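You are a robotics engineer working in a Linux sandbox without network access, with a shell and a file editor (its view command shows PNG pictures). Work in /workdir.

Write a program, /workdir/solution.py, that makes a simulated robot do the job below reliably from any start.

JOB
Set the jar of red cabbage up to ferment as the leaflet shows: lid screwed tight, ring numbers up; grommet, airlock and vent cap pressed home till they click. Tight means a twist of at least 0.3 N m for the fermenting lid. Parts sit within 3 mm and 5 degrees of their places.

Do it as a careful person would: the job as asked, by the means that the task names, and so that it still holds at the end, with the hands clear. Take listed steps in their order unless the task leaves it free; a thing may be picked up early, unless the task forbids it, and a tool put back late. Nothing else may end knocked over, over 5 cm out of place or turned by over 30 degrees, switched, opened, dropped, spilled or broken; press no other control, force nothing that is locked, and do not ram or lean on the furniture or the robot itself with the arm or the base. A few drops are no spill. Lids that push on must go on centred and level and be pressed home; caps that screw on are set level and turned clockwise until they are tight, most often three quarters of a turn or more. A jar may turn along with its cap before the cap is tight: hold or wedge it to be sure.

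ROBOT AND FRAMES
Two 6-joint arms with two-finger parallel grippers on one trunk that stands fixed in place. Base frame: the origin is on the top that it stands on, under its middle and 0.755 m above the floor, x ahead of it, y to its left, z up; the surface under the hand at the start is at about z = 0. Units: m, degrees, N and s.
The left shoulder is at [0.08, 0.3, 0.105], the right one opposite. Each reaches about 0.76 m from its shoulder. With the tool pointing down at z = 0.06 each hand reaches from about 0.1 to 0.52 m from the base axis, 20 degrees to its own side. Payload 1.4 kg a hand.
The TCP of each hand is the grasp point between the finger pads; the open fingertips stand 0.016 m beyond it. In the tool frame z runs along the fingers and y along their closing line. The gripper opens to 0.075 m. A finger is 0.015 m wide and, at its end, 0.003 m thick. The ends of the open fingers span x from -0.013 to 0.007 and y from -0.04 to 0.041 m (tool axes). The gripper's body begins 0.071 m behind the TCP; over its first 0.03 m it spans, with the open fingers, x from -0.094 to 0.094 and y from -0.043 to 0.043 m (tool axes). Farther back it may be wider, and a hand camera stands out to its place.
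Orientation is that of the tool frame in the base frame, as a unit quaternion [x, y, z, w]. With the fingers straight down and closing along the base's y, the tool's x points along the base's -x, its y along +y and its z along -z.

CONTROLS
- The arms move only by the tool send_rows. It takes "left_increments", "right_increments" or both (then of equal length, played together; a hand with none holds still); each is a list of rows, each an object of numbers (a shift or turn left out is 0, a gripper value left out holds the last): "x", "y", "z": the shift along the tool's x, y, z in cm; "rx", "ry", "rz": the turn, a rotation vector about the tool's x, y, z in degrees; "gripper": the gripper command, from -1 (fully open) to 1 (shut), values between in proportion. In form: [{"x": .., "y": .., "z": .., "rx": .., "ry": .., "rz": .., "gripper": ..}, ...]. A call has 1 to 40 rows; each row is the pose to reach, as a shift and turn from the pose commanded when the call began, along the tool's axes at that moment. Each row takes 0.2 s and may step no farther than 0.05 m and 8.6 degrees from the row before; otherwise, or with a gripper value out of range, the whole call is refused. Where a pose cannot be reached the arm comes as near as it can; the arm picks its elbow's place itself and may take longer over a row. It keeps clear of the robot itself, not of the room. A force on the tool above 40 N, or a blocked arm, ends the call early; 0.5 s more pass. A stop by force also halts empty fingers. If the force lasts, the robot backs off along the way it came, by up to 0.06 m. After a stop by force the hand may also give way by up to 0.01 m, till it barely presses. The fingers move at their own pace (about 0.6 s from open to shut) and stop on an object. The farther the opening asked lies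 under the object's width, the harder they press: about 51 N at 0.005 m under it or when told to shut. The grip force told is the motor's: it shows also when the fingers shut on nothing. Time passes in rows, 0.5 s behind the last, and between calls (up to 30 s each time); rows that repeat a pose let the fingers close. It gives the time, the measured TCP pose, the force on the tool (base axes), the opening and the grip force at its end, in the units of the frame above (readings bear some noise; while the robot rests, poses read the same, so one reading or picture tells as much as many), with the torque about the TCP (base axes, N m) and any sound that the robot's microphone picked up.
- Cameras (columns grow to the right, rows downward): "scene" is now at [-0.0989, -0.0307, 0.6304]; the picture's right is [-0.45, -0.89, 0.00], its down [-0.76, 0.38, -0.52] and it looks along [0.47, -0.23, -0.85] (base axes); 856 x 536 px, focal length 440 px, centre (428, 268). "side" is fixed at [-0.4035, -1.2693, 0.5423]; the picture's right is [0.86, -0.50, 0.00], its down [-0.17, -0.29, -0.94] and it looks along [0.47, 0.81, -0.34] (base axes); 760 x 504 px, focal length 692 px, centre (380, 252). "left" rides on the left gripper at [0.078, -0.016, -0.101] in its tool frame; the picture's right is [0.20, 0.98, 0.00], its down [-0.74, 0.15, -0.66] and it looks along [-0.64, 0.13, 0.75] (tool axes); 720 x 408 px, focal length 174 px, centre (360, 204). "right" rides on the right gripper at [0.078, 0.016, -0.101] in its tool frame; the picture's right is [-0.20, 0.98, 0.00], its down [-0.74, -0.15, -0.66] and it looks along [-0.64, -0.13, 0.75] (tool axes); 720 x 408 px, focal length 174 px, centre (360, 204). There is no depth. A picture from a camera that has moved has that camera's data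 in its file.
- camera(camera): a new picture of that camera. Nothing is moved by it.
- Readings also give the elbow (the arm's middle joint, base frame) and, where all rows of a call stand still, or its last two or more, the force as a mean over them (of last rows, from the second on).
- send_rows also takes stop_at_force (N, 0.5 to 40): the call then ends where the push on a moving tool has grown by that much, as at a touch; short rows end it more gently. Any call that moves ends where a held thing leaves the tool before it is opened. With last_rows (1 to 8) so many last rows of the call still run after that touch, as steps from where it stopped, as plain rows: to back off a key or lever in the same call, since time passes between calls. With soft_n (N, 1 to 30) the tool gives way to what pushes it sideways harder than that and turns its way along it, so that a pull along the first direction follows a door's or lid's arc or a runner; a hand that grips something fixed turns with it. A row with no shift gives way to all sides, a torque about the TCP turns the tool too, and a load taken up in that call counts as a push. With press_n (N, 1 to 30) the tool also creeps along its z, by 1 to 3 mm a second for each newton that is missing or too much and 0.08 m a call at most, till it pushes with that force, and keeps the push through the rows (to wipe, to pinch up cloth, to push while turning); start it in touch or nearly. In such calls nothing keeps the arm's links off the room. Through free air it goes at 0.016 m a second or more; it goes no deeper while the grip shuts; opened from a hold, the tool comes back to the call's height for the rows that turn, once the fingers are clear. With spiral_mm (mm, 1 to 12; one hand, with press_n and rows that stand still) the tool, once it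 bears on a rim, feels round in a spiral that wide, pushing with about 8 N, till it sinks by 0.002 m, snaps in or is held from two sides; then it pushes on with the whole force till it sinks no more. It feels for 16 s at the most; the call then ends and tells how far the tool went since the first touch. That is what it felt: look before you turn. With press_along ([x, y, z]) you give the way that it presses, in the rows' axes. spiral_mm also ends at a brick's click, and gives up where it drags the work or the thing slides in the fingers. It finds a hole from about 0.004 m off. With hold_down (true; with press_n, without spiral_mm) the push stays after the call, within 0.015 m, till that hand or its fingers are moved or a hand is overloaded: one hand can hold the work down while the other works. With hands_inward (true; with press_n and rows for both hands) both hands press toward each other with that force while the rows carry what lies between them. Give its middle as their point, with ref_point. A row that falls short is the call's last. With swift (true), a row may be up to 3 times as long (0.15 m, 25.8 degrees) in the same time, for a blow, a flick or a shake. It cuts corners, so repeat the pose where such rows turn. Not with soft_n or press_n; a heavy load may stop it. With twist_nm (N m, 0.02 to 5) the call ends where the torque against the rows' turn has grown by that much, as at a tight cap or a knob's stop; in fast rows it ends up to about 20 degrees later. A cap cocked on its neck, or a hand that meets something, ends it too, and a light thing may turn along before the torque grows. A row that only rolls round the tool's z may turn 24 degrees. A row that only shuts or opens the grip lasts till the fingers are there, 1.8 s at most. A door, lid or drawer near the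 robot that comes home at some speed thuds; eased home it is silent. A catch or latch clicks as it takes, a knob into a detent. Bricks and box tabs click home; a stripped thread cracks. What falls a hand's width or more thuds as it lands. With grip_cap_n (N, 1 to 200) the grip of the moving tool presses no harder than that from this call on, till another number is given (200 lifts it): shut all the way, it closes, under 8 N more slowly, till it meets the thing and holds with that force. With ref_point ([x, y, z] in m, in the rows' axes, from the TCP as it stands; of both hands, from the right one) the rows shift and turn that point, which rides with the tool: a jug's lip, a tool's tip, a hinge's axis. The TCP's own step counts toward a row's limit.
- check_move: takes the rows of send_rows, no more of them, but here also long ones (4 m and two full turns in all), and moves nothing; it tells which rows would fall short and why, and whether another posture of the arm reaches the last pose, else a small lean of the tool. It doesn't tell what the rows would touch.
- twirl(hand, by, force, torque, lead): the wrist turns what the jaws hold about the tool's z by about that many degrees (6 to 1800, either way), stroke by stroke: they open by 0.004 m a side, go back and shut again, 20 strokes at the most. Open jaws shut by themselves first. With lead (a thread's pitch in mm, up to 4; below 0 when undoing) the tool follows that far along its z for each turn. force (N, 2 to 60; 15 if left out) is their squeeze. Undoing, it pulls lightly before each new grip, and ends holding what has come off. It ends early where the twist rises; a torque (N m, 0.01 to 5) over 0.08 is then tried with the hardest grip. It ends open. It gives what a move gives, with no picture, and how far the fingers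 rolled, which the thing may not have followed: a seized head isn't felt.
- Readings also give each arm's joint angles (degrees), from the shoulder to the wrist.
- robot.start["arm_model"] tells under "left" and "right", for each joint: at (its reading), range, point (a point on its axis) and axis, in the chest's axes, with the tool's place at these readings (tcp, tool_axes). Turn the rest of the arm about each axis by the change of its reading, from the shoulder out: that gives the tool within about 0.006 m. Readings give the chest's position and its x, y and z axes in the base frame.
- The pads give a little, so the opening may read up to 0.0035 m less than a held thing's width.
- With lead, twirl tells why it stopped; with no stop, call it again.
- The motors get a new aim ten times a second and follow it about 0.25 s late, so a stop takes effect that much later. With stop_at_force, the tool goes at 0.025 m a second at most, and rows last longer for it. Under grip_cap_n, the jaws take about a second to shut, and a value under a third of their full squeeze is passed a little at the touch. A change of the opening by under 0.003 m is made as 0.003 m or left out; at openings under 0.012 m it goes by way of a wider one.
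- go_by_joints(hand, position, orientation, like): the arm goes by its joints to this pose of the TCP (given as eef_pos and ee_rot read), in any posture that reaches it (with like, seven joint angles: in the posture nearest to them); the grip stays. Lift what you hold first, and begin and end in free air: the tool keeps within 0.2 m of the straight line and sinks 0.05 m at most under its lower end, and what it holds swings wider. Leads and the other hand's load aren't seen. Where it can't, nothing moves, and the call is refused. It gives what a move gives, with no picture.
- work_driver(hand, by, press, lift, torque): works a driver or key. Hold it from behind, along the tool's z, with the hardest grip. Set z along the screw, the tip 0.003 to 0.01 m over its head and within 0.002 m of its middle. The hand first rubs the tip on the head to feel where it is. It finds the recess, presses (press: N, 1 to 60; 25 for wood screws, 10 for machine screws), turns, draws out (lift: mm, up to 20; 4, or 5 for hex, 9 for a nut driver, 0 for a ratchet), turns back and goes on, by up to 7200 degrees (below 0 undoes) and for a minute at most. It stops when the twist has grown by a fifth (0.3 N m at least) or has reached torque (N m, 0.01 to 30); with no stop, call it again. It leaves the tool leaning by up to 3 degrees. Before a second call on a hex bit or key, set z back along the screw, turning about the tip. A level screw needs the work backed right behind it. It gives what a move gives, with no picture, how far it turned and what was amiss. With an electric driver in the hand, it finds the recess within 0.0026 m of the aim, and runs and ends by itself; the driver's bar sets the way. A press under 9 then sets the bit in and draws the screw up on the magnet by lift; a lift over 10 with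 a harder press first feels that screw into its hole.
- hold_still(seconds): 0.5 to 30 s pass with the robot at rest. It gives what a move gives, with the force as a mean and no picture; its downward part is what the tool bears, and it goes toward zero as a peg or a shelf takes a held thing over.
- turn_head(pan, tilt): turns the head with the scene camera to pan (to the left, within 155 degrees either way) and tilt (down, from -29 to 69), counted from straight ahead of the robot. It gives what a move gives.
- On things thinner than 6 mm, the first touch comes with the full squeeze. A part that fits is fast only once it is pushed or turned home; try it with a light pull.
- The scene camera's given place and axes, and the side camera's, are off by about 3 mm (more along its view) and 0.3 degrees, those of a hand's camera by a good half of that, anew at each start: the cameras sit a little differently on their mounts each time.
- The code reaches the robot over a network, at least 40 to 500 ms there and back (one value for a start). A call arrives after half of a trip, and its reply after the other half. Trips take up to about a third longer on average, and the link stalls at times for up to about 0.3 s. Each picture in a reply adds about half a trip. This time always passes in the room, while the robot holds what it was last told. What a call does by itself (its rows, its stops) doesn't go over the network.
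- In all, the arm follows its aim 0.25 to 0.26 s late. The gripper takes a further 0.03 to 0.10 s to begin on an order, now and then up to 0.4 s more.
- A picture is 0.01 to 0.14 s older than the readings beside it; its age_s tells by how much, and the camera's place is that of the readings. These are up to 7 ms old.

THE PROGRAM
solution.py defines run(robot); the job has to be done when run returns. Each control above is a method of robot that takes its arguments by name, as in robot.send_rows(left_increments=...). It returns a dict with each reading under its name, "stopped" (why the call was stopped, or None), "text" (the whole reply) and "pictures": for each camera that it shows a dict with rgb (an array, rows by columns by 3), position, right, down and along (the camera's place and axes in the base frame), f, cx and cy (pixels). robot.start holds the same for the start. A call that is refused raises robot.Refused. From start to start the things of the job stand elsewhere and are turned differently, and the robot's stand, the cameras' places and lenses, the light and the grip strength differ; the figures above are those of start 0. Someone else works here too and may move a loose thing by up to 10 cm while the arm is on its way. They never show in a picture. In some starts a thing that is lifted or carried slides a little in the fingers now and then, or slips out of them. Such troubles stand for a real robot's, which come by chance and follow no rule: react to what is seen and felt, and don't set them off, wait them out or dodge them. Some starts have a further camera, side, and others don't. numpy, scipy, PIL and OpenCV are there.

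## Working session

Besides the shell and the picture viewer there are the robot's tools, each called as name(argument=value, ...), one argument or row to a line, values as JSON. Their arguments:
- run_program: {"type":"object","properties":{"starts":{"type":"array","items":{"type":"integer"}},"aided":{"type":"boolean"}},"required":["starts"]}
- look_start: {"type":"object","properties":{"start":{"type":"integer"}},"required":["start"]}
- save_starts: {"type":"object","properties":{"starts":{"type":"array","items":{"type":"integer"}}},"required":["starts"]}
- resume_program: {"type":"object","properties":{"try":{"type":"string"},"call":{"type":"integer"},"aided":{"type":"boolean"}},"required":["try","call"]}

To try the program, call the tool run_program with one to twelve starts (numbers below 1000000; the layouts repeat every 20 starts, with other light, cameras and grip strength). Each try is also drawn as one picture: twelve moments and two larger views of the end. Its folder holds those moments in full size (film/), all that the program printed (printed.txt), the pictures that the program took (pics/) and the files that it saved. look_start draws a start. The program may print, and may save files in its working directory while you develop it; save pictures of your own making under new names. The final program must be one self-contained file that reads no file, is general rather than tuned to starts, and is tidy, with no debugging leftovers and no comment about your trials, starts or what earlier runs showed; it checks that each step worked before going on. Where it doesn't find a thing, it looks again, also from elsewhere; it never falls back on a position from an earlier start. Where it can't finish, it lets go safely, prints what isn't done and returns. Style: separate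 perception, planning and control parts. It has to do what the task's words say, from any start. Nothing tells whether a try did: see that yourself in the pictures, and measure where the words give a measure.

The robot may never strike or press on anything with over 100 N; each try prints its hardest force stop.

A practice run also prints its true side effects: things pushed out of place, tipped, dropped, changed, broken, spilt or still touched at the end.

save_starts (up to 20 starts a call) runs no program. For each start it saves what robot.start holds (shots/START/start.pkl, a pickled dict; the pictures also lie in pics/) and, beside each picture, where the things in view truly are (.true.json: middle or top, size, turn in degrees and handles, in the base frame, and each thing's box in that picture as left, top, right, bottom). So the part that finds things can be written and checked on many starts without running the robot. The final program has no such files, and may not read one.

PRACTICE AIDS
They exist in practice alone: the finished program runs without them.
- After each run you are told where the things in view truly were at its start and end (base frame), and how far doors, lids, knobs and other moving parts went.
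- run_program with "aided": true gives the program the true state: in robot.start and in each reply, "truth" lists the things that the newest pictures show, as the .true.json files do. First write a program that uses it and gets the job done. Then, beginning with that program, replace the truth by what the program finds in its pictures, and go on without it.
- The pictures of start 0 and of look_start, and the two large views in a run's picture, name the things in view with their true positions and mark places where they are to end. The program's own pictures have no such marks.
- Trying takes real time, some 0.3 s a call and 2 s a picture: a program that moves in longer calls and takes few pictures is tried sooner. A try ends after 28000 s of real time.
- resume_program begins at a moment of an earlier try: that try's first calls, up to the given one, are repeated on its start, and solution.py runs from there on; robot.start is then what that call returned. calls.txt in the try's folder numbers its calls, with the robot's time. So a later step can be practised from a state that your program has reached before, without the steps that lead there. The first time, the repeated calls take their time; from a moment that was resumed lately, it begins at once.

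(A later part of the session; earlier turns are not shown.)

```bash
cd /workdir && cat src/p5_plan.py src/p6_control.py
```

```text
# ======================================================================================
# Planning
# ======================================================================================

TRAVEL_GAP = 22 * MM
SELF_GAP = 14 * MM
HOVER = 65 * MM
HARDEST_PUSH = 34
TURNS = np.arange(72) * 5 * DEG
SIDE_LEANS = np.array([75, 65, 85, 55, 95, 110, -75, -65, -85, -55, -95, -110]) * DEG


def skin(block, spacing):
    """Points on the edges of a block and across its faces."""
    a, b = block.corners[np.array([(t[i - 1], t[i]) for t in ConvexHull(block.corners).simplices for i in range(3)]).T]
    points = np.concatenate([block.corners] + [np.linspace(p, q, int(norm(q - p) / spacing) + 2) for p, q in zip(a, b)])
    first = np.unique(np.round(points / spacing), axis=0, return_index=True)[1]
    return points[np.union1d(first, np.arange(len(block.corners)))]


class Body:
    """An arm with its hand, and what that holds, as points that must keep clear of things."""

    FINGER = np.concatenate([points[(points[:, 2] > -12 * MM) == tip] for points, tip in
                             ((skin(FINGERS[1], 4 * MM), True), (skin(FINGERS[1], 12 * MM), False))])
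    HAND = np.concatenate([skin(block, 24 * MM) for block in HAND_BODY + HAND_CAMERA])
    LINKS = {i: points[points[:, 0] > (0.1 if i == 1 else -1)]
             for i, points in ((i, skin(ARM_LINKS[i], 45 * MM)) for i in (1, 2, 3))}

    def __init__(self, model, opening, held=None):
        self.model = model
        finger = self.FINGER + (0, opening / 2, 0)
        exact = np.concatenate([finger, finger * (1, -1, 1)] + ([held.corners] if held else []))
        self.points = np.concatenate([exact, self.HAND])
        self.pads = np.repeat([0, 6 * MM, 10 * MM], [len(exact), len(self.HAND), sum(map(len, self.LINKS.values()))])

    def gaps(self, q, obstacles):
        """For each posture, the gap to each obstacle, to the arm itself and to the table, as far as it is small."""
        frames = self.model.chain(np.atleast_2d(q))
        points = np.concatenate([apply(frames[-1], self.points)] + [apply(frames[i], p) for i, p in self.LINKS.items()], 1)
        lows, highs, far = points.min(1), points.max(1), 40 * MM
        gaps = np.full((len(points), len(obstacles) + 2), far - 10 * MM)
        gaps[:, -1] = np.minimum(gaps[:, -1], (points[..., 2] - self.pads).min(1))
        for i in (0, 1):
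            own = ARM_LINKS[i].distance(apply(inverse(frames[i]) @ frames[-1], self.HAND)).min(1)
            gaps[:, -2] = np.minimum(gaps[:, -2], own - SELF_GAP)
        for k, obstacle in enumerate(obstacles):
            low, high = obstacle.corners.min(0) - far, obstacle.corners.max(0) + far
            close = np.flatnonzero(((lows < high) & (highs > low)).all(1))
            i, j = np.nonzero(((points[close] > low) & (points[close] < high)).all(-1))
            np.minimum.at(gaps[:, k], close[i], obstacle.distance(points[close[i], j]) - self.pads[j])
        return gaps

    def cost(self, poses, obstacles, least_gap=0.5 * MM):
        """How awkward each series of tool poses is, by nearness to joint limits and obstacles."""
        q = self.model.joints_for(poses)
        margin = self.model.arm.margin(q).min(1)
        cost, able = np.full(len(q), np.inf), margin > 2.5 * DEG
        if able.any():
            gaps = self.gaps(q[able].reshape(-1, 6), obstacles).reshape(able.sum(), q.shape[1], -1).min(1)
            crowding = np.exp(-np.maximum(gaps, 0) / (5 * MM)).sum(1)
            cost[able] = np.where(gaps.min(1) > least_gap, 2 * crowding + 2 * np.exp(-margin[able] / (8 * DEG)), np.inf)
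        return cost + 0.3 * np.square(np.nan_to_num(q[:, 0, 4:])).sum(1)


def between(arm, a, b, spacing):
    """Postures on the straight way from one to another, evenly and closely enough to check."""
    tools = arm.forward(np.linspace(a, b, 8))
    length = max(norm(np.diff(tools[:, :3, 3], axis=0)).sum(), 0.13 * np.abs(b - a).max())
    return np.linspace(a, b, int(length / spacing) + 2)


def route(body, start, goal, obstacles, rng):
    """Postures between which the arm can go straight from start to goal, or None."""
    arm = body.model.arm
    nodes = np.array([start, goal])
    needs = np.minimum(TRAVEL_GAP, body.gaps(nodes, obstacles) - 2 * MM)

    def clear(i, j):
        need = np.min([needs[k] for k in (i, j) if k < 2] + [np.full(needs.shape[1], TRAVEL_GAP)], 0)
        return (body.gaps(between(arm, nodes[i], nodes[j], 12 * MM), obstacles) >= need).all()

    if clear(0, 1):
        return nodes
    for spread in (15, 30, 45):
        share = np.clip(rng.uniform(-0.3, 1.3, (300, 1)), 0, 1)
        tried = start + share * (goal - start) + rng.normal(size=(300, 6)) * spread * DEG * (1, 1, 1, 1, 0.5, 0.5)
        tried = tried[arm.margin(tried) > 4 * DEG]
        nodes = np.concatenate([nodes[:2], tried[body.gaps(tried, obstacles).min(1) > TRAVEL_GAP + 5 * MM][:70]])
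        lengths = norm((nodes[:, None] - nodes) * (1, 1, 1, 0.7, 0.5, 0.3)) + 0.1
        checked = set()
        for _ in range(120):
            before = dijkstra(lengths, indices=0, return_predecessors=True)[1]
            if before[1] < 0:
                break
            way = [1]
            while way[0]:
                way.insert(0, before[way[0]])
            for i, j in zip(way, way[1:]):
                if (i, j) not in checked and not clear(i, j):
                    lengths[i, j] = lengths[j, i] = np.inf
                    break
                checked.add((i, j))
            else:
                return nodes[way]
    return None


def eased(count):
    """Shares of a way, one a row, that gather and lose speed gently."""
    rows = np.arange(1, count + 1)
    speeds = np.minimum(np.minimum(rows, rows[::-1]), 3)
    return np.cumsum(speeds) / speeds.sum()


def paced(arm, a, b, stride):
    """Postures, one a row, on the straight way from one to another."""
    shares = np.linspace(0, 1, 25)
    tools = arm.forward(a + shares[:, None] * (b - a))
    steps = inverse(tools[:-1]) @ tools[1:]
    gone = np.r_[0, np.cumsum(np.maximum(norm(steps[:, :3, 3]), 0.3 * norm(spin_vector(steps[:, :3, :3]))) + 1e-9)]
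    return a + np.interp(eased(int(gone[-1] / stride) + 3) * gone[-1], gone, shares)[:, None] * (b - a)


def straight(A, B, stride):
    """Poses, one a row, on the straight line from one to another."""
    step = difference(B, A)
    length = max(norm(step[:3]), 0.2 * norm(step[3:]))
    return np.array([nudged(A, share * step) for share in eased(int(length / stride) + 3)])


def hold_of(step, lean):
    """A part's pose in the tool frame when the fingers meet its axis at a lean."""
    down = np.array([np.sin(lean), 0, np.cos(lean)])
    touch = np.array([2, 0, 10] if abs(lean) < 45 * DEG else [2, 0, 7]) * MM
    height = step.tips + ((FINGER[:5] - touch) @ down).max()
    return pose(touch + down * (height - step.part.shape.height / 2)) @ turn(Y, np.pi + lean)


def tool_for(part_pose, hold, like):
    """The tool pose that gives a held part a pose, turned about the part's axis to be most like another."""
    rest = inverse(part_pose) @ like @ hold
    return part_pose @ turn(Z, np.arctan2(rest[1, 0] - rest[0, 1], rest[0, 0] + rest[1, 1])) @ inverse(hold)


def backed(tool, distance):
    """Tool pose(s) lifted as straight up as can be without a shift along the fingers' closing line."""
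    closing = tool[..., :3, 1]
    return pose(tool[..., :3, 3] + distance * unit(UP - closing * closing[..., 2:]), tool[..., :3, :3])


def way_out(body, tool, distance, obstacles):
    """The tool pose, upward or straight back, to which a hand best draws away from what it has let go."""
    up = backed(tool, 1.0)[:3, 3] - tool[:3, 3]
    ways = unit(np.linspace(up, -tool[:3, 2], 5))
    tools = pose(tool[:3, 3] + ways[:, None] * np.linspace(0.25, 1, 4)[:, None] * distance, tool[:3, :3])
    return tools[body.cost(tools, obstacles, -5 * MM).argmin(), -1]


def opening_for(step, room):
    return min(FULL_OPENING, step.width + room)


class Grasp:
    """A way to take a part: by which hand, how it then lies in the hand, and the tool's pose."""

    def __init__(self, side, hold, tool, opening, cost):
        self.side, self.hold, self.tool, self.opening, self.cost = side, hold, tool, opening, cost


def best_grasp(side, model, step, hold, part_pose, obstacles):
    """The least awkward turn about a resting part's axis from which to take it with a given hold."""
    tools = part_pose @ turn(Z, TURNS) @ inverse(hold)
    tools = tools[tools[:, 2, 2] < -0.6]
    options = [Grasp(side, hold, None, None, np.inf)]
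    for room, surcharge in ((18 * MM, 0), (9 * MM, 0.7)) if len(tools) else ():
        opening = opening_for(step, room)
        cost = Body(model, opening).cost(np.stack([backed(tools, d) for d in (0, 20 * MM, HOVER)], 1), obstacles)
        cost = cost + surcharge + 4 * np.square(tools[:, 2, 1])
        options.append(Grasp(side, hold, tools[cost.argmin()], opening, cost.min()))
    return min(options, key=lambda grasp: grasp.cost)


def deepest(step):
    """How far down the fingers take a part."""
    return step.entry - (step.tips - 3 * MM) if step.finish == "drop" else step.seat


def clockwise_runs(able):
    """For each of the turns, how many of the next ones clockwise are possible."""
    runs = np.zeros(len(able))
    for _ in range(len(able)):
        runs = np.where(able, np.roll(runs, 1) + 1, 0)
    return runs


def best_placing(model, step, hold, base_pose, obstacles):
    """The tool pose with which a held part is best brought home, and what that costs."""
    heights = (deepest(step), step.entry + 14 * MM)
    tools = np.stack([step.goal(base_pose, h) @ turn(Z, TURNS) @ inverse(hold) for h in heights], 1)
    cost = Body(model, opening_for(step, 8 * MM)).cost(tools, obstacles, -0.5 * MM)
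    if step.finish == "screw":
        runs = np.minimum(clockwise_runs(np.isfinite(cost)) * TURNS[1], 200 * DEG)
        cost = np.where(runs > 60 * DEG, 0.3 * cost + 200 * DEG - runs, np.inf)
    if step.part is AIRLOCK:
        cost += np.where(can_push(model, tools[:, 0], hold[:3, 3], -HARDEST_PUSH * UP), 0, np.inf)
    return tools[cost.argmin(), 0], cost.min()


def slanted(tool, foot, axis, low, angle, shift):
    """A tool pose tilted about a point of the tool frame, so that one side dips along an axis,
    and shifted toward that side."""
    middle = apply(tool, [foot])[0]
    return pose(middle + shift * low, spin(angle * np.cross(axis, low))) @ pose(-middle) @ tool


def can_push(model, tools, point, force):
    """From which tool poses the joints can be aimed far enough ahead to push with a force."""
    q = model.joints_for(tools)
    return model.arm.margin(q + model.torques(q, point, force) / STIFFNESS) > 2 * DEG


def best_pressing(model, step, part_pose, like, obstacles):
    """How both fingertips best bear on a part's top: its pose in the tool frame, the tool's pose and the cost."""
    options = []
    for lean in np.array([10, 18, 26, 34, 42, 50, -15, -30, -45]) * DEG:
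        down = np.array([np.sin(lean), 0, np.cos(lean)])
        touch = FINGER[(FINGER[:2] @ down).argmax()]
        hold = pose(touch + down * step.part.shape.height / 2) @ turn(Y, np.pi + lean)
        tools = part_pose @ turn(Z, TURNS) @ inverse(hold)
        cost = Body(model, step.crown).cost(np.stack([tools, backed(tools, 12 * MM)], 1), obstacles)
        cost += np.where(can_push(model, tools, touch, -HARDEST_PUSH * part_pose[:3, 2]), 0, np.inf)
        cost += abs(lean) + 0.5 * norm(spin_vector(tools[:, :3, :3] @ like[:3, :3].T))
        options.append((hold, tools[cost.argmin()], cost.min()))
    return min(options, key=lambda option: option[2])


def plan_transfer(models, step, part_pose, base_pose, obstacles_for):
    """The best grasp of a part after which it can be put in its place, or None."""
    lying = abs(part_pose[2, 2]) < 0.6
    grasps = []
    for side in SIDES:
        obstacles = obstacles_for(side)
        for rank, lean in enumerate(SIDE_LEANS if lying else step.leans):
            hold = hold_of(step, lean)
            grasp = best_grasp(side, models[side], step, hold, part_pose, obstacles + [Solid(step.part.shape, part_pose)])
            if np.isfinite(grasp.cost):
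                grasp.cost += 0.15 * rank + best_placing(models[side], step, hold, base_pose, obstacles)[1]
                grasps.append(grasp)
    return min((grasp for grasp in grasps if np.isfinite(grasp.cost)), key=lambda grasp: grasp.cost, default=None)


def vantages(model, lens, points, other_eye, hiding, obstacles, rng):
    """Postures, best first, from which a hand's camera sees some points well and from another
    side than the other eye does. The lens is any view of that camera."""
    body, middle = Body(model, FULL_OPENING), points.mean(0)

    def framing(q):
        cameras = model.tool(q) @ model.lens()
        at, ahead = lens.project(points, cameras), apply(inverse(cameras), [middle])[:, 0]
        framed = ((at > 25) & (at < lens.size - 25)).all((1, 2)) & (ahead[:, 2] > 0.05)
        rays = unit(cameras[:, :3, 3] - middle)
        across = np.abs(np.cross(rays, unit((other_eye - middle) * (1, 1, 0)))[:, 2])
        height = np.exp(-np.square((np.arcsin(rays[:, 2]) - 22 * DEG) / (22 * DEG)))
        return framed * (model.arm.margin(q) > 6 * DEG) * across * height / np.maximum(norm(ahead), 0.12)

    def best_of(q, count):
        q = q[np.isfinite(q).all(1)]
        worth = framing(q)
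        tried = np.argsort(-worth * rng.uniform(size=len(q)))[:min(count, np.count_nonzero(worth))]
        free = tried[body.gaps(q[tried], obstacles).min(1) > TRAVEL_GAP] if len(tried) else tried
        free = free[np.argsort(-worth[free])[:40]]
        for i in free:
            eye, blocks = (model.tool(q[i]) @ model.lens())[:3, 3], hiding + model.blocks(q[i], FULL_OPENING, False)
            worth[i] *= np.mean(~np.any([block.hides(eye, points) for block in blocks], 0)) ** 2
        return q[free[np.argsort(-worth[free])]]

    count = 10000
    around, up, distance = (rng.uniform(*span, count) for span in ((-np.pi, np.pi), (8 * DEG, 40 * DEG), (0.11, 0.3)))
    eyes = middle + distance[:, None] * np.c_[np.cos(up) * np.cos(around), np.cos(up) * np.sin(around), np.sin(up)]
    q = rng.uniform(-1, 1, (count, 6)) * (0, 0, 0, 45, 60, 100) * DEG + (0, 0, 0, 55 * DEG, 0, 0)
    q[:, 0] = np.arctan2(*(apply(inverse(model.base), [middle])[0] - model.arm.foot)[1::-1])
    rough = best_of(model.joints_for(pose(eyes, (model.tool(q) @ model.lens())[:, :3, :3]) @ inverse(model.lens())), 700)
    near = np.repeat(rough[:6], 150, 0)
    return np.concatenate([best_of(near + rng.normal(size=near.shape) * 5 * DEG, 400)[:3], rough])


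def standing(model, side, heading, reach, height, lean, roll=0, swing=0):
    """A posture by the tool's heading inward from its shoulder, its reach, height and lean (degrees)."""
    inward = DEG if side == "right" else -DEG
    place = model.arm.foot * (1, 1, 0) + (reach * np.cos(heading * inward), reach * np.sin(heading * inward), height)
    return model.arm.joints_for(pose(place) @ turn(Z, (heading + swing) * inward) @ turn(Y, np.pi - lean * DEG)
                                @ turn(Z, roll * inward))


# ======================================================================================
# Control
# ======================================================================================

FRICTION = np.array([0.25, 0.45, 0.55, 0.37, 0.42, 0.25]) * DEG
SCATTER = np.array([0.13, 0.16, 0.25, 0.16, 0.11, 0.13]) * DEG
ROWS_PER_CALL = 40


class Trouble(Exception):
    """A step did not go as planned."""


class Interrupted(Trouble):
    """The robot ended a move early."""


class Hand:
    """Moves one arm. Its joints are soft and stick, so each is aimed ahead of where it is to go by
    a lead that is learnt on the way, and forces are made by aiming the joints farther still."""

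    def __init__(self, rig, side, arm):
        self.rig, self.side, self.arm = rig, side, arm
        self.aim, self.lost = self.q, True
        self.bias, self.way, self.load = np.zeros((3, 6))
        self.part = self.hold = None

    def reading(self, name):
        return self.rig.readings[f"{self.side}_{name}"]

    @property
    def q(self):
        return self.arm.joints_for(pose(self.reading("eef_pos"), Rotation.from_quat(self.reading("ee_rot")).as_matrix()))

    @property
    def opening(self):
        return self.reading("grip_width")

    @property
    def model(self):
        return self.rig.sight.models[self.side]

    @property
    def tool(self):
        return self.model.tool(self.q)

    @property
    def body(self):
        return Body(self.model, self.opening, self.part and Solid(self.part.shape, self.hold))

    def clearing(self, q):
        """The room that the other arm has to leave to this one in a posture."""
        return [block.grown(SELF_GAP) for block in self.model.blocks(q, self.opening)]

    def twist(self, point):
        """The torque about the vertical through a point, anticlockwise, that acts on the hand."""
        return (self.reading("moment") + np.cross(self.tool[:3, 3] - point, self.reading("wrist_force")))[2]

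    def jump(self, q):
        """Goes to a posture by the robot's own planner, which makes the aim exactly known."""
        T = self.arm.forward(q)
        self.rig.call("go_by_joints", hand=self.side, position=T[:3, 3].tolist(),
                      orientation=Rotation.from_matrix(T[:3, :3]).as_quat().tolist())
        self.way = np.sign(q - self.aim) * (np.abs(q - self.aim) > 3 * FRICTION)
        self.aim, self.lost = q, False

    def send(self, aims, gripper=None, **options):
        """Plays joint aims as rows."""
        aims = np.clip(aims, self.arm.low + 0.2 * DEG, self.arm.high - 0.2 * DEG)
        for first in range(0, len(aims), ROWS_PER_CALL):
            part = aims[first:first + ROWS_PER_CALL]
            steps = inverse(self.arm.forward(self.aim)) @ self.arm.forward(part)
            values = np.c_[steps[:, :3, 3] * 100, spin_vector(steps[:, :3, :3]) / DEG]
            rows = [dict(zip(("x", "y", "z", "rx", "ry", "rz"), row)) for row in values.tolist()]
            if gripper is not None:
                rows = [dict(row, gripper=gripper) for row in rows]
            reply = self.rig.call("send_rows", **{f"{self.side}_increments": rows}, **options)
            self.aim = part[-1]
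            why = reply["stopped"] or next((key for key in reply if "approached as far" in key), None)
            if why:
                self.aim, self.way, self.load, self.lost = self.q + self.bias, np.zeros(6), np.zeros(6), True
                raise Interrupted(why)

    def follow(self, path, loads=0.0, since=None, rest=1):
        """Passes through the postures of a path, one a row, with extra joint torques if given."""
        loads = np.broadcast_to(loads, path.shape)
        bearing = self.model.torques(path, np.zeros(3), UP * (self.part.weight if self.part else 0))
        aims = []
        for step, q, load in zip(np.diff(path, axis=0, prepend=[self.q if since is None else since]), path, loads + bearing):
            self.way = np.clip(self.way + step / (0.02 * DEG), -1, 1)
            aims.append(q + self.bias + FRICTION * self.way + load / STIFFNESS)
        self.load = loads[-1]
        self.send(np.array(aims + aims[-1:] * rest))

    def travel(self, nodes, stride=30 * MM):
        """Goes through free air from posture to posture and learns the joints' leads from where they end."""
        self.follow(np.concatenate([paced(self.arm, a, b, stride) for a, b in zip(nodes, nodes[1:])]))
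        self.bias += 0.35 * np.clip(nodes[-1] - self.q, -DEG, DEG) * (np.abs(self.way) > 0.99)

    def joints_for(self, T):
        q = self.model.joints_for(T)
        if np.min(self.arm.margin(q)) < 0.5 * DEG:
            raise Trouble("a pose is out of the arm's reach")
        return q

    def glide(self, T, stride=10 * MM):
        """Takes the tool to a pose along a straight line."""
        self.follow(self.joints_for(straight(self.tool, T, stride)))

    def settle(self, q, measure, tolerance, tries=6):
        """Corrects the posture till its error, as the rows of the measure weigh it, is within the
        tolerance. Every move scatters, so only the joints that help most are moved."""
        for _ in range(tries):
            now = self.q
            error = measure @ (q - now)
            if norm(error) < tolerance:
                return True
            options = []
            for chosen in np.transpose(grid(*[(False, True)] * 6))[1:]:
                step = np.zeros(6)
                rates, damping = measure[:, chosen], (0.012 ** 2) * np.eye(chosen.sum())
                step[chosen] = np.linalg.solve(rates.T @ rates + damping, rates.T @ error)
                cost = error @ (error - measure @ step) + ((measure * SCATTER * chosen) ** 2).sum()
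                options.append((cost if self.arm.margin(now + step) > DEG else np.inf, step))
            step = min(options, key=lambda option: option[0])[1]
            self.shift(step)
            self.bias += 0.25 * np.clip(now + step - self.q, -DEG, DEG) * (step != 0)
        return norm(measure @ (q - self.q)) < tolerance

    def shift(self, step, rows=1):
        """Turns some joints a little and leaves the others at ease where they stick."""
        self.way = np.sign(step)
        self.follow(self.q + np.linspace(0, step, rows + int(np.abs(step).sum() / (3 * DEG)) + 1)[1:], rest=0)

    def reach(self, T, weights, tolerance):
        """Settles the tool at a pose; the weights are for its errors along its own axes."""
        q = self.joints_for(T)
        rates = self.arm.jacobian(self.model.chain(q), T[:3, 3])
        return self.settle(q, np.r_[(T[:3, :3] * weights).T @ rates[:3], 0.02 * rates[3:]], tolerance, 4)

    def press(self, q, point, force):
        """Pushes from a posture with a force at a point of the tool frame; the force changes gradually."""
        load = self.model.torques(q, point, force)
        change = difference(*self.arm.forward(np.array([q + load / STIFFNESS, self.aim])))
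        rows = int(max(norm(change[:3]) / (12 * MM), norm(change[3:]) / (3 * DEG))) + 2
        shares = np.arange(1, rows + 1)[:, None] / rows
        before = self.aim - self.bias - FRICTION * self.way - self.load / STIFFNESS
        self.way = np.zeros(6)
        self.follow(before + shares * (q - before), self.load + shares * (load - self.load), before)

    def ease(self):
        """Takes all force off, where the arm stands."""
        q = self.q + self.bias
        self.way, self.load = np.zeros((2, 6))
        self.send(paced(self.arm, self.aim, q, 20 * MM))

    def grip(self, opening, force=200):
        """Moves the fingers to an opening; they stop on what is between them with at most that force."""
        command = float(np.clip(1 - 2 * opening / FULL_OPENING, -1, 1))
        self.send(np.array([self.aim] * 3), command, grip_cap_n=force)


class Rig:
    """The robot: its latest readings, its two hands and its cameras."""

    def __init__(self, robot):
        self.robot, self.readings, self.clicks = robot, robot.start, 0
        chest = np.round(robot.start["chest position"], 3)
        arms = {side: Arm(robot.start["arm_model"][side], chest) for side in SIDES}
        self.sight = Sight(arms, robot.start["pictures"])
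        self.hands = {side: Hand(self, side, arms[side]) for side in SIDES}

    def other(self, hand):
        return next(other for other in self.hands.values() if other is not hand)

    def call(self, control, **arguments):
        try:
            reply = getattr(self.robot, control)(**arguments)
        except self.robot.Refused as refusal:
            raise Trouble(f"{control} was refused: {refusal}")
        if "clock" in reply:
            self.readings = reply
            self.clicks += any(word in str(reply.get("heard")) for word in ("snap", "click"))
        return reply

    def picture(self, camera):
        return self.call("camera", camera=camera)["pictures"][camera]

    def look(self, camera, things=(), picture=None):
        return self.sight.view(camera, picture or self.picture(camera),
                               {side: hand.q for side, hand in self.hands.items()},
                               {side: hand.opening for side, hand in self.hands.items()}, things)
```

```bash
cd /workdir && cat src/p7_job.py
```

```text
# ======================================================================================
# The job
# ======================================================================================

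SEARCH_ORDER = (PLATE, RING, CAP, FLOAT, WEIGHT, LID, AIRLOCK, GROMMET)
FIRST_POSTURE = (0, 0.3, 0.2, 20)
SURVEY = ((25, 0.4, 0.26, 35, 30, -20), (55, 0.22, 0.2, 15, -20), (0, 0.25, 0.2, 16))
SECOND_SURVEY = ((-25, 0.36, 0.24, 32), (5, 0.42, 0.22, 32), (38, 0.42, 0.27, 40, -25, 20), (80, 0.17, 0.22, 18),
                 (25, 0.2, 0.22, 18, 30), (-60, 0.2, 0.22, 18))
PARKED = (-30, 0.22, 0.2, 16)
SURE, PLAUSIBLE = 0.55, 0.4
TIGHT = 0.62


class Room:
    """What is known of where the things are, and safe ways for the arms among them."""

    def __init__(self, rig):
        self.rig, self.rng = rig, np.random.default_rng(0)
        self.fixed = [BOARD, HOLDER, CABBAGE, JAR_WALL, *SOCKETS, *BACKDROP, HEAD_POST.moved(rig.sight.base)]
        self.loose, self.views = {}, []
        self.placed = {JAR: Sighting(JAR, pose((0, 0, JAR_RIM)), spread_of(1 * MM, 0.2 * DEG))}

    def solids(self, *but):
        return [sighting.solid for part, sighting in (*self.loose.items(), *self.placed.items())
                if part not in (JAR, *but)]

    def obstacles(self, hand, *but):
        other = self.rig.other(hand)
        return self.fixed + self.solids(*but) + other.clearing(other.q)

    def look(self, camera, picture=None):
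        held = [Solid(hand.part.shape, hand.tool @ hand.hold) for hand in self.rig.hands.values() if hand.part]
        return self.rig.look(camera, self.solids() + held, picture)

    def try_move(self, hand, q):
        """Takes an arm to a posture, round whatever is in the way. Tells whether there was a way."""
        if hand.lost:
            hand.jump(hand.q)
        nodes = route(hand.body, hand.q, q, self.obstacles(hand), self.rng)
        if nodes is not None:
            hand.travel(nodes, (24 if hand.part else 32) * MM)
        return nodes is not None

    def move(self, hand, q):
        if not self.try_move(hand, q):
            raise Trouble(f"the {hand.side} arm finds no free way")

    def park(self, hand):
        q = standing(hand.model, hand.side, *PARKED)
        if np.abs(hand.q - q).max() > 5 * DEG:
            self.move(hand, q)

    def tour(self, postures):
        """Looks over the table from both hands and from the head."""
        for hand in self.rig.hands.values():
            self.park(self.rig.other(hand))
            for posture in postures:
                q = standing(hand.model, hand.side, *posture)
                free = hand.arm.margin(q) > 2 * DEG and hand.body.gaps(q, self.obstacles(hand)).min() > TRAVEL_GAP
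                if free and self.try_move(hand, q):
                    self.views.append(self.look(hand.side))
            self.park(hand)
            self.views.append(self.look(hand.side))
        self.views.append(self.look("scene"))

    def survey(self, start_pictures):
        self.views = [self.look(camera, start_pictures[camera]) for camera in ("scene", *SIDES)]
        for hand in self.rig.hands.values():
            hand.jump(standing(hand.model, hand.side, *FIRST_POSTURE))
        self.tour(SURVEY)
        for part in SEARCH_ORDER:
            self.spot(part, self.views)

    def spot(self, part, views):
        """Searches the views for a part and notes where it is. Tells how sure that is."""
        self.loose.pop(part, None)
        sighting = search(part, views, self.solids())
        say("spot", part.name, sighting and tell(sighting))  # DEV
        if sighting is None or sighting.quality < PLAUSIBLE:
            return 0.0
        self.loose[part] = sighting
        return sighting.quality

    def find(self, part):
        """Where a loose part is; looks for it again, from ever more places, if that isn't known."""
        if part not in self.loose:
            self.views = []
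            for postures in (SURVEY, SECOND_SURVEY):
                self.tour(postures)
                if self.spot(part, self.views) > SURE:
                    break
        if part not in self.loose:
            raise Trouble(f"the {part.name} is nowhere to be seen")
        return self.loose[part]


class Pick:
    """Takes a loose part up."""

    def __init__(self, room, step):
        self.room, self.step, self.part = room, step, step.part
        self.views = []

    def plan(self):
        room, step = self.room, self.step
        obstacles = room.fixed + room.solids(self.part)
        grasp = plan_transfer(room.rig.sight.models, step, room.find(self.part).T, room.placed[step.base].T,
                              lambda side: obstacles)
        if grasp is None:
            raise Trouble(f"no hand can take the {self.part.name}")
        say("grasp", grasp.side, "lean %.0f cost %.1f" % (np.arctan2(-grasp.hold[0, 2], -grasp.hold[2, 2]) / DEG, grasp.cost))  # DEV
        return grasp

    def check(self, hand):
        """Looks at the part again. Gives its pose as the hand sees it, or None if it has gone."""
        room = self.room
        known, others = room.loose[self.part], room.solids(self.part)
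        view = room.look(hand.side)
        sighting = look_over(known, view, self.views[-2:] or sharpest(room.views, known.place, 2, others), others)
        note("look", [sighting])  # DEV
        if sighting.quality > PLAUSIBLE and norm(sighting.place - known.place) < 8 * MM:
            room.loose[self.part] = sighting
            self.views.append(view)
            return sighting.seen
        self.views, room.views = [], [view, room.look("scene")]
        room.spot(self.part, room.views)
        return None

    def approach(self):
        """Brings open fingers round the part. Gives the hand and the part's pose, or None if it has moved."""
        room, grasp = self.room, self.plan()
        hand = room.rig.hands[grasp.side]
        room.park(room.rig.other(hand))
        room.move(hand, hand.joints_for(backed(grasp.tool, HOVER)))
        seen = self.check(hand)
        if seen is None:
            return None
        better = best_grasp(hand.side, hand.model, self.step, grasp.hold, seen, room.fixed + room.solids())
        if not np.isfinite(better.cost):
            return None
        hand.grip(better.opening)
        tool = better.tool
        if angle_between(tool[:3, 1], grasp.tool[:3, 1]) > 12 * DEG:
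            room.move(hand, hand.joints_for(backed(tool, HOVER)))
        top = apply(seen, self.part.shape.corners)[:, 2].max() - apply(tool, FINGER)[:, 2].min()
        hand.glide(backed(tool, top + 8 * MM), 15 * MM)
        for last in (False, True):
            seen = self.check(hand)
            if seen is None:
                hand.glide(backed(tool, HOVER), 15 * MM)
                return None
            tool = tool_for(seen, grasp.hold, tool)
            if last:
                hand.reach(tool, (0.7, 0.6, 1.0), 0.9 * MM)
            else:
                hand.glide(backed(tool, 1 * MM))
            say("  at grasp", in_tool(hand.tool, tool))  # DEV
        return hand, seen

    def run(self):
        """Gives the hand that has lifted the part."""
        for _ in range(5):
            found = self.approach()
            if found:
                break
        else:
            raise Trouble(f"the {self.part.name} could not be approached")
        hand, seen = found
        hold = inverse(hand.tool) @ seen
        hand.grip(0, self.step.squeeze)
        say("  closed %.1f force %.1f" % (hand.opening / MM, hand.reading("grasp_force")))  # DEV
        if not -(10 if self.part is GROMMET else 5) * MM < hand.opening - self.step.width < 3 * MM:
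            hand.grip(opening_for(self.step, 18 * MM))
            hand.glide(backed(hand.tool, HOVER))
            raise Trouble(f"the fingers did not close on the {self.part.name}")
        touch = np.array([2, 0, 10]) * MM
        foot = hold[:3, 3] + hold[:3, 2] * ((touch - hold[:3, 3]) @ hold[:3, 2])
        axis = unit(hold[:3, 2] * (1, 0, 1))
        hand.part, hand.hold = self.part, pose(foot * (1, 0, 1) + axis * ((hold[:3, 3] - foot) @ hold[:3, 2])) @ turn(Y, np.arctan2(axis[0], axis[2]))
        del self.room.loose[self.part]
        hand.glide(backed(hand.tool, HOVER - 10 * MM), 12 * MM)
        held = in_hand(self.part, hand.tool @ hand.hold, self.room.look(hand.side))
        note("lifted", [held], hand.tool @ hand.hold)  # DEV
        if held.quality > PLAUSIBLE:
            hand.hold = inverse(hand.tool) @ held.seen
        return hand


class Fitting:
    """Brings a held part home, while the other hand's camera watches from the side."""

    def __init__(self, room, step, hand):
        self.room, self.step, self.hand, self.part = room, step, hand, step.part
        self.watcher, self.watch = "scene", None
        self.base = room.placed[step.base]
        self.base_pose, self.like = self.base.T, None
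        self.slant = np.clip(2.5 * MM / abs(step.bore), 3 * DEG, 10 * DEG)

    @property
    def foot(self):
        """The middle of the part's lower end in the tool frame."""
        return apply(self.hand.hold, [(0, 0, -self.part.shape.height / 2)])[0]

    @property
    def offset(self):
        return self.step.offset(self.base_pose, self.hand.tool @ self.hand.hold)

    def tool_at(self, height):
        return tool_for(self.step.goal(self.base_pose, height), self.hand.hold, self.like)

    def post_watcher(self):
        """Brings the free hand's camera to the side of the work; failing that, the head has to watch."""
        room, step, hand, watcher = self.room, self.step, self.hand, self.room.rig.other(self.hand)
        tools = np.array([self.tool_at(height) for height in (step.entry, deepest(step), step.entry + 30 * MM)])
        postures = [q for q in hand.model.joints_for(tools) if hand.arm.margin(q) > 0]
        hiding = hand.model.blocks(postures[0], hand.opening)
        obstacles = room.obstacles(watcher) + [block for q in postures for block in hand.clearing(q)]
        radius = min(self.part.shape.radius, step.base.shape.radius)
        points = apply(step.goal(self.base_pose, step.entry), Shape.revolve((radius, -self.part.shape.height / 2), TURNS[::9]))
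        lens = next(view for view in room.rig.sight.lenses if view.name == watcher.side)
        eye = (tools[0] @ hand.model.lens())[:3, 3]
        self.watcher, self.watch = "scene", None
        for q in vantages(watcher.model, lens, points, eye, hiding, obstacles, room.rng)[:5]:
            if room.try_move(watcher, q):
                self.watcher = watcher.side
                break
        say("  watcher", self.watcher)  # DEV

    def views(self):
        """Fresh views from the working hand and from the watching camera, which sets the frame."""
        own, watch = self.room.look(self.hand.side), self.room.look(self.watcher)
        self.watch = self.watch or copy.copy(watch)
        watch.T, watch.cov = self.watch.T, spread_of(0.1 * MM, 0.03 * DEG)
        own.cov = own.cov + self.watch.cov
        return [own, watch]

    def measure(self):
        """Finds how the part lies in the hand and where its base is."""
        hand, views = self.hand, self.views()
        held = in_hand(self.part, hand.tool @ hand.hold, views[0], 0.6)
        guesses = [Sighting(self.part, held.seen, spread_of(2.5 * MM, 2 * DEG)),
                   Sighting(self.step.base, self.base.T, self.base.cov + spread_of(1 * MM, 0.2 * DEG))]
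        held, base = fit_parts(guesses, views, self.room.solids(self.step.base), (4, 3, 2, 1.2, 1))
        note("measure", [held, base], hand.tool @ hand.hold)  # DEV
        if held.quality < 0.3:
            raise Trouble(f"the {self.part.name} is not seen in the hand")
        hand.hold, self.base_pose = inverse(hand.tool) @ held.seen, base.seen
        self.base = Sighting(base.part, base.T, self.base.cov)
        say("  offset", self.offset / MM, "entry", self.step.entry / MM, "tilt %.1f" % (angle_between(held.axis, base.axis) / DEG))  # DEV

    def poise(self, tool, tolerance):
        """Settles the part's foot where it would be with the tool at a pose; its height matters less."""
        hand = self.hand
        q = hand.joints_for(tool)
        rates = hand.arm.jacobian(hand.model.chain(q), apply(tool, [self.foot])[0])
        measure = np.r_[np.diag([1, 1, 0.4]) @ rates[:3], 0.015 * rates[3:5]]
        hand.settle(q, measure, tolerance, 4)
        say("  poised", measure @ (q - hand.q) / MM)  # DEV

    def stroke(self, tools, forces):
        """Takes the tool through some poses, bearing with a force at the part's foot in each."""
        hand = self.hand
        shares = np.arange(1, 4 * len(tools) + 1) / 4
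        ends = np.r_[[hand.q], hand.joints_for(np.array(tools))]
        path, forces = (np.transpose([np.interp(shares, np.arange(len(ends)), column) for column in table.T])
                        for table in (ends, np.r_[[np.zeros(3)], forces]))
        hand.follow(path, hand.model.torques(path, self.foot, forces))

    def sides(self):
        """The sides toward which the arm can dip the part, best first."""
        hand, axis, tool = self.hand, self.base_pose[:3, 2], self.tool_at(self.step.entry)
        closing = unit(tool[:3, 1] - axis * (tool[:3, 1] @ axis))
        around = np.arange(8) * np.pi / 4
        lows = np.outer(np.cos(around), closing) + np.outer(np.sin(around), np.cross(axis, closing))
        tools = np.array([[slanted(tool, self.foot, axis, low, self.slant, 0)] for low in lows])
        cost = Body(hand.model, hand.opening).cost(tools, self.room.obstacles(hand), -1 * MM) + 2 * np.abs(np.sin(around))
        return list(lows[np.argsort(cost)][:np.isfinite(cost).sum()])

    def try_straight(self):
        """Lowers the part as it is to sit."""
        step = self.step
        self.hand.glide(self.tool_at(step.entry + 4 * MM), 6 * MM)
        self.poise(self.tool_at(step.entry + 3 * MM), 1 * MM)
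        self.measure()
        self.poise(self.tool_at(step.entry + 3 * MM), 0.35 * step.play)
        self.stroke([self.tool_at(step.entry - depth * MM) for depth in (1, 5)], np.outer((0, -3), self.base_pose[:3, 2]))

    def try_slanted(self, low):
        """Dips one side of the part past the rim, draws it against the wall there and rights it."""
        step, dip = self.step, abs(self.step.bore) * np.sin(self.slant)
        aside = np.sign(step.bore) * (step.play + 1.5 * MM)

        def tool(height, slant, shift):
            return slanted(self.tool_at(step.entry + height), self.foot, self.base_pose[:3, 2], low, slant, shift)

        self.hand.glide(tool(dip + 3 * MM, self.slant, aside), 6 * MM)
        self.measure()
        self.poise(tool(dip + 2 * MM, self.slant, aside), 0.7 * MM)
        down, across = -self.base_pose[:3, 2], -np.sign(step.bore) * low
        self.stroke([tool(-1.5 * MM, self.slant, aside), tool(-2.5 * MM, self.slant, -aside),
                     tool(-4 * MM, 0.3 * self.slant, -0.5 * aside), tool(-6 * MM, 0, 0)],
                    [1.0 * down, 1.5 * down + 2 * across, 3 * down + 1.5 * across, 3 * down])

    def enter(self):
        """Lowers the part till it overlaps its base; where it catches on the rim, lifts it and aims anew."""
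        hand, step = self.hand, self.step
        sides = self.sides()
        for low in ([None] * int(step.play > 1.5 * MM) + sides + [None]) * 2:
            if low is None:
                self.try_straight()
            else:
                self.try_slanted(low)
            say("  lowered", low, self.offset / MM, hand.reading("wrist_force"))  # DEV
            self.measure()
            if self.offset[2] < step.entry - 3 * MM:
                return
            hand.ease()
            hand.glide(backed(hand.tool, 6 * MM))
        raise Trouble(f"the {self.part.name} does not go in")

    def push(self, force):
        """Presses the part along its base's axis."""
        hand = self.hand
        hand.press(hand.joints_for(self.tool_at(self.offset[2])), self.foot, -force * self.base_pose[:3, 2])
        say("  pushed", force, self.offset / MM, hand.reading("wrist_force"), "open %.1f" % (hand.opening / MM), truly(self.part))  # DEV

    def release(self):
        hand = self.hand
        hand.ease()
        self.rest = hand.tool @ hand.hold
        hand.grip(opening_for(self.step, 10 * MM))
        hand.part = None

    def withdraw(self):
        hand = self.hand
        obstacles = self.room.obstacles(hand) + [Solid(self.part.shape, self.rest)]
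        hand.glide(way_out(Body(hand.model, hand.opening), hand.tool, 40 * MM, obstacles))

    def click(self):
        """Pushes ever harder till the part clicks."""
        clicks = self.room.rig.clicks
        for force in np.linspace(7, HARDEST_PUSH, 10):
            self.push(force)
            if self.room.rig.clicks > clicks:
                break
        self.push(4)
        return self.room.rig.clicks > clicks

    def press_top(self):
        """Presses the part home with the fingertips."""
        room, hand, step = self.room, self.hand, self.step
        hand.hold, self.like, cost = best_pressing(hand.model, step, along_axis(self.rest[:3, 3], UP), hand.tool, room.obstacles(hand))
        say("  pressing lean %.0f cost %.1f" % (np.arctan2(-hand.hold[0, 2], -hand.hold[2, 2]) / DEG, cost))  # DEV
        if not np.isfinite(cost):
            raise Trouble(f"the {self.part.name} cannot be pressed")
        height = step.offset(self.base_pose, self.rest)[2]
        hand.grip(step.crown)
        hand.glide(self.tool_at(height + 20 * MM))
        hand.glide(self.tool_at(height + 4 * MM))
        views = self.views()
        guesses = [Sighting(self.part, self.rest, spread_of(2 * MM, 3 * DEG)),
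                   Sighting(step.base, self.base.T, self.base.cov + spread_of(1 * MM, 0.2 * DEG))]
        part, base = fit_parts(guesses, views, room.solids(step.base))
        note("above", [part, base])  # DEV
        self.base_pose = base.seen
        height = step.offset(base.T, part.T)[2]
        self.poise(self.tool_at(height + 3 * MM), 0.8 * MM)
        self.stroke([self.tool_at(height), self.tool_at(height - 2 * MM)], np.outer((0, -4), self.base_pose[:3, 2]))
        say("  touched", self.offset / MM, hand.reading("wrist_force"))  # DEV
        self.click()
        hand.ease()
        hand.glide(backed(hand.tool, 35 * MM))
        hand.grip(40 * MM)

    def screw(self):
        """Turns the lid clockwise, stroke by stroke, till it is tight."""
        hand, room = self.hand, self.room
        centre, turned, twists = self.base_pose, 0.0, []

        def swung(tool, angles):
            return centre @ turn(Z, angles) @ inverse(centre) @ tool

        def free(angles):
            body = Body(hand.model, opening_for(self.step, 10 * MM))
            cost = body.cost(swung(self.tool_at(self.step.seat), angles)[:, None], room.obstacles(hand))
            return angles[np.logical_and.accumulate(np.isfinite(cost))]

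        for _ in range(8):
            start = self.like = hand.tool
            before, angles = hand.q, list(free(-np.arange(1, 32) * 6.5 * DEG))
            while angles:
                count = 3 if len(twists) < 3 or twists[-1] < np.median(twists) + 0.08 else 1
                path = []
                for angle in angles[:count]:
                    self.like = swung(start, angle)
                    path.append(hand.joints_for(self.tool_at(self.offset[2] - 0.3 * MM)))
                path, angles = np.array(path), angles[count:]
                hand.follow(path, hand.model.torques(path, self.foot, -4 * UP), before, 0)
                before, turned = path[-1], turned + len(path) * 6.5 * DEG
                twists.append(hand.twist(centre[:3, 3]))
                say("  turned %.0f lag %.1f twist %.2f" % (turned / DEG, difference(hand.tool, self.like)[5] / DEG, twists[-1]), self.offset / MM, hand.reading("wrist_force"), hand.reading("moment"))  # DEV
                if twists[-1] > TIGHT:
                    return
            self.release()
            self.like = hand.tool
            back = free(np.arange(1, 45) * 5 * DEG)
            tool = self.tool_at(self.offset[2])
            hand.follow(hand.joints_for(swung(tool, back)))
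            hand.reach(swung(tool, back[-1]), (1, 1, 1), 1.2 * MM)
            hand.part, hand.hold = self.part, inverse(hand.tool) @ self.rest
            hand.grip(0, self.step.squeeze)
            self.measure()
        raise Trouble("the lid does not get tight")

    def run(self):
        room, step, hand = self.room, self.step, self.hand
        self.like, cost = best_placing(hand.model, step, hand.hold, self.base_pose, room.fixed + room.solids())
        if not np.isfinite(cost):
            raise Trouble(f"the {self.part.name} cannot be put in as it is held")
        above = hand.model.joints_for(np.array([self.tool_at(step.entry + gap * MM) for gap in (30, 22, 14)]))
        room.move(hand, above[(hand.arm.margin(above) > 2 * DEG).argmax()])
        self.post_watcher()
        hand.glide(self.tool_at(step.entry + 13 * MM))
        self.measure()
        self.enter()
        hand.glide(self.tool_at(deepest(step) - (0 if step.finish == "drop" else 2 * MM)), 5 * MM)
        say("  down", self.offset / MM, hand.reading("wrist_force"))  # DEV
        if step.finish != "drop":
            self.push(3)
            self.push(5)
        self.measure()
        if step.finish == "screw":
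            room.park(room.rig.other(hand))
            self.watcher, self.watch = "scene", None
            self.screw()
        if self.part is AIRLOCK:
            self.click()
            self.measure()
        self.release()
        self.withdraw()
        if step.finish == "click" and self.part is not AIRLOCK:
            self.press_top()
        if step.finish == "screw":
            self.post_watcher()
        views = self.views()
        guesses = [Sighting(self.part, self.rest, spread_of(2 * MM, 3 * DEG)),
                   Sighting(step.base, self.base.T, self.base.cov + spread_of(1 * MM, 0.2 * DEG))]
        part, base = fit_parts(guesses, views, room.solids(step.base))
        note("inspect", [part, base])  # DEV
        say("  ended", step.offset(base.T, part.T) / MM, "seat", step.seat / MM, "tilt %.1f" % (angle_between(part.axis, base.axis) / DEG))  # DEV
        if step.finish == "set":
            room.placed[self.part] = Sighting(self.part, part.T, spread_of(1 * MM, 2 * DEG))
        else:
            room.placed[self.part] = Sighting(self.part, along_axis(part.place, UP), spread_of(1 * MM, 0.7 * DEG))


def prepare(robot):
    rig = Rig(robot)
    rig.sight.anchor(robot.start["pictures"]["scene"])
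    room = Room(rig)
    begin(room)  # DEV
    room.survey(robot.start["pictures"])
    return room


def run(robot):
    room = prepare(robot)
    rig = room.rig
    for step in LEAFLET:
        if step.part in room.placed: continue  # DEV
        mark(step)  # DEV
        try:
            hand = Pick(room, step).run()
            Fitting(room, step, hand).run()
        except Trouble as trouble:
            say("TROUBLE", trouble)  # DEV
            print(f"Not done: {step.part.name} ({trouble})")
            return
    for hand in rig.hands.values():
        room.park(hand)
```

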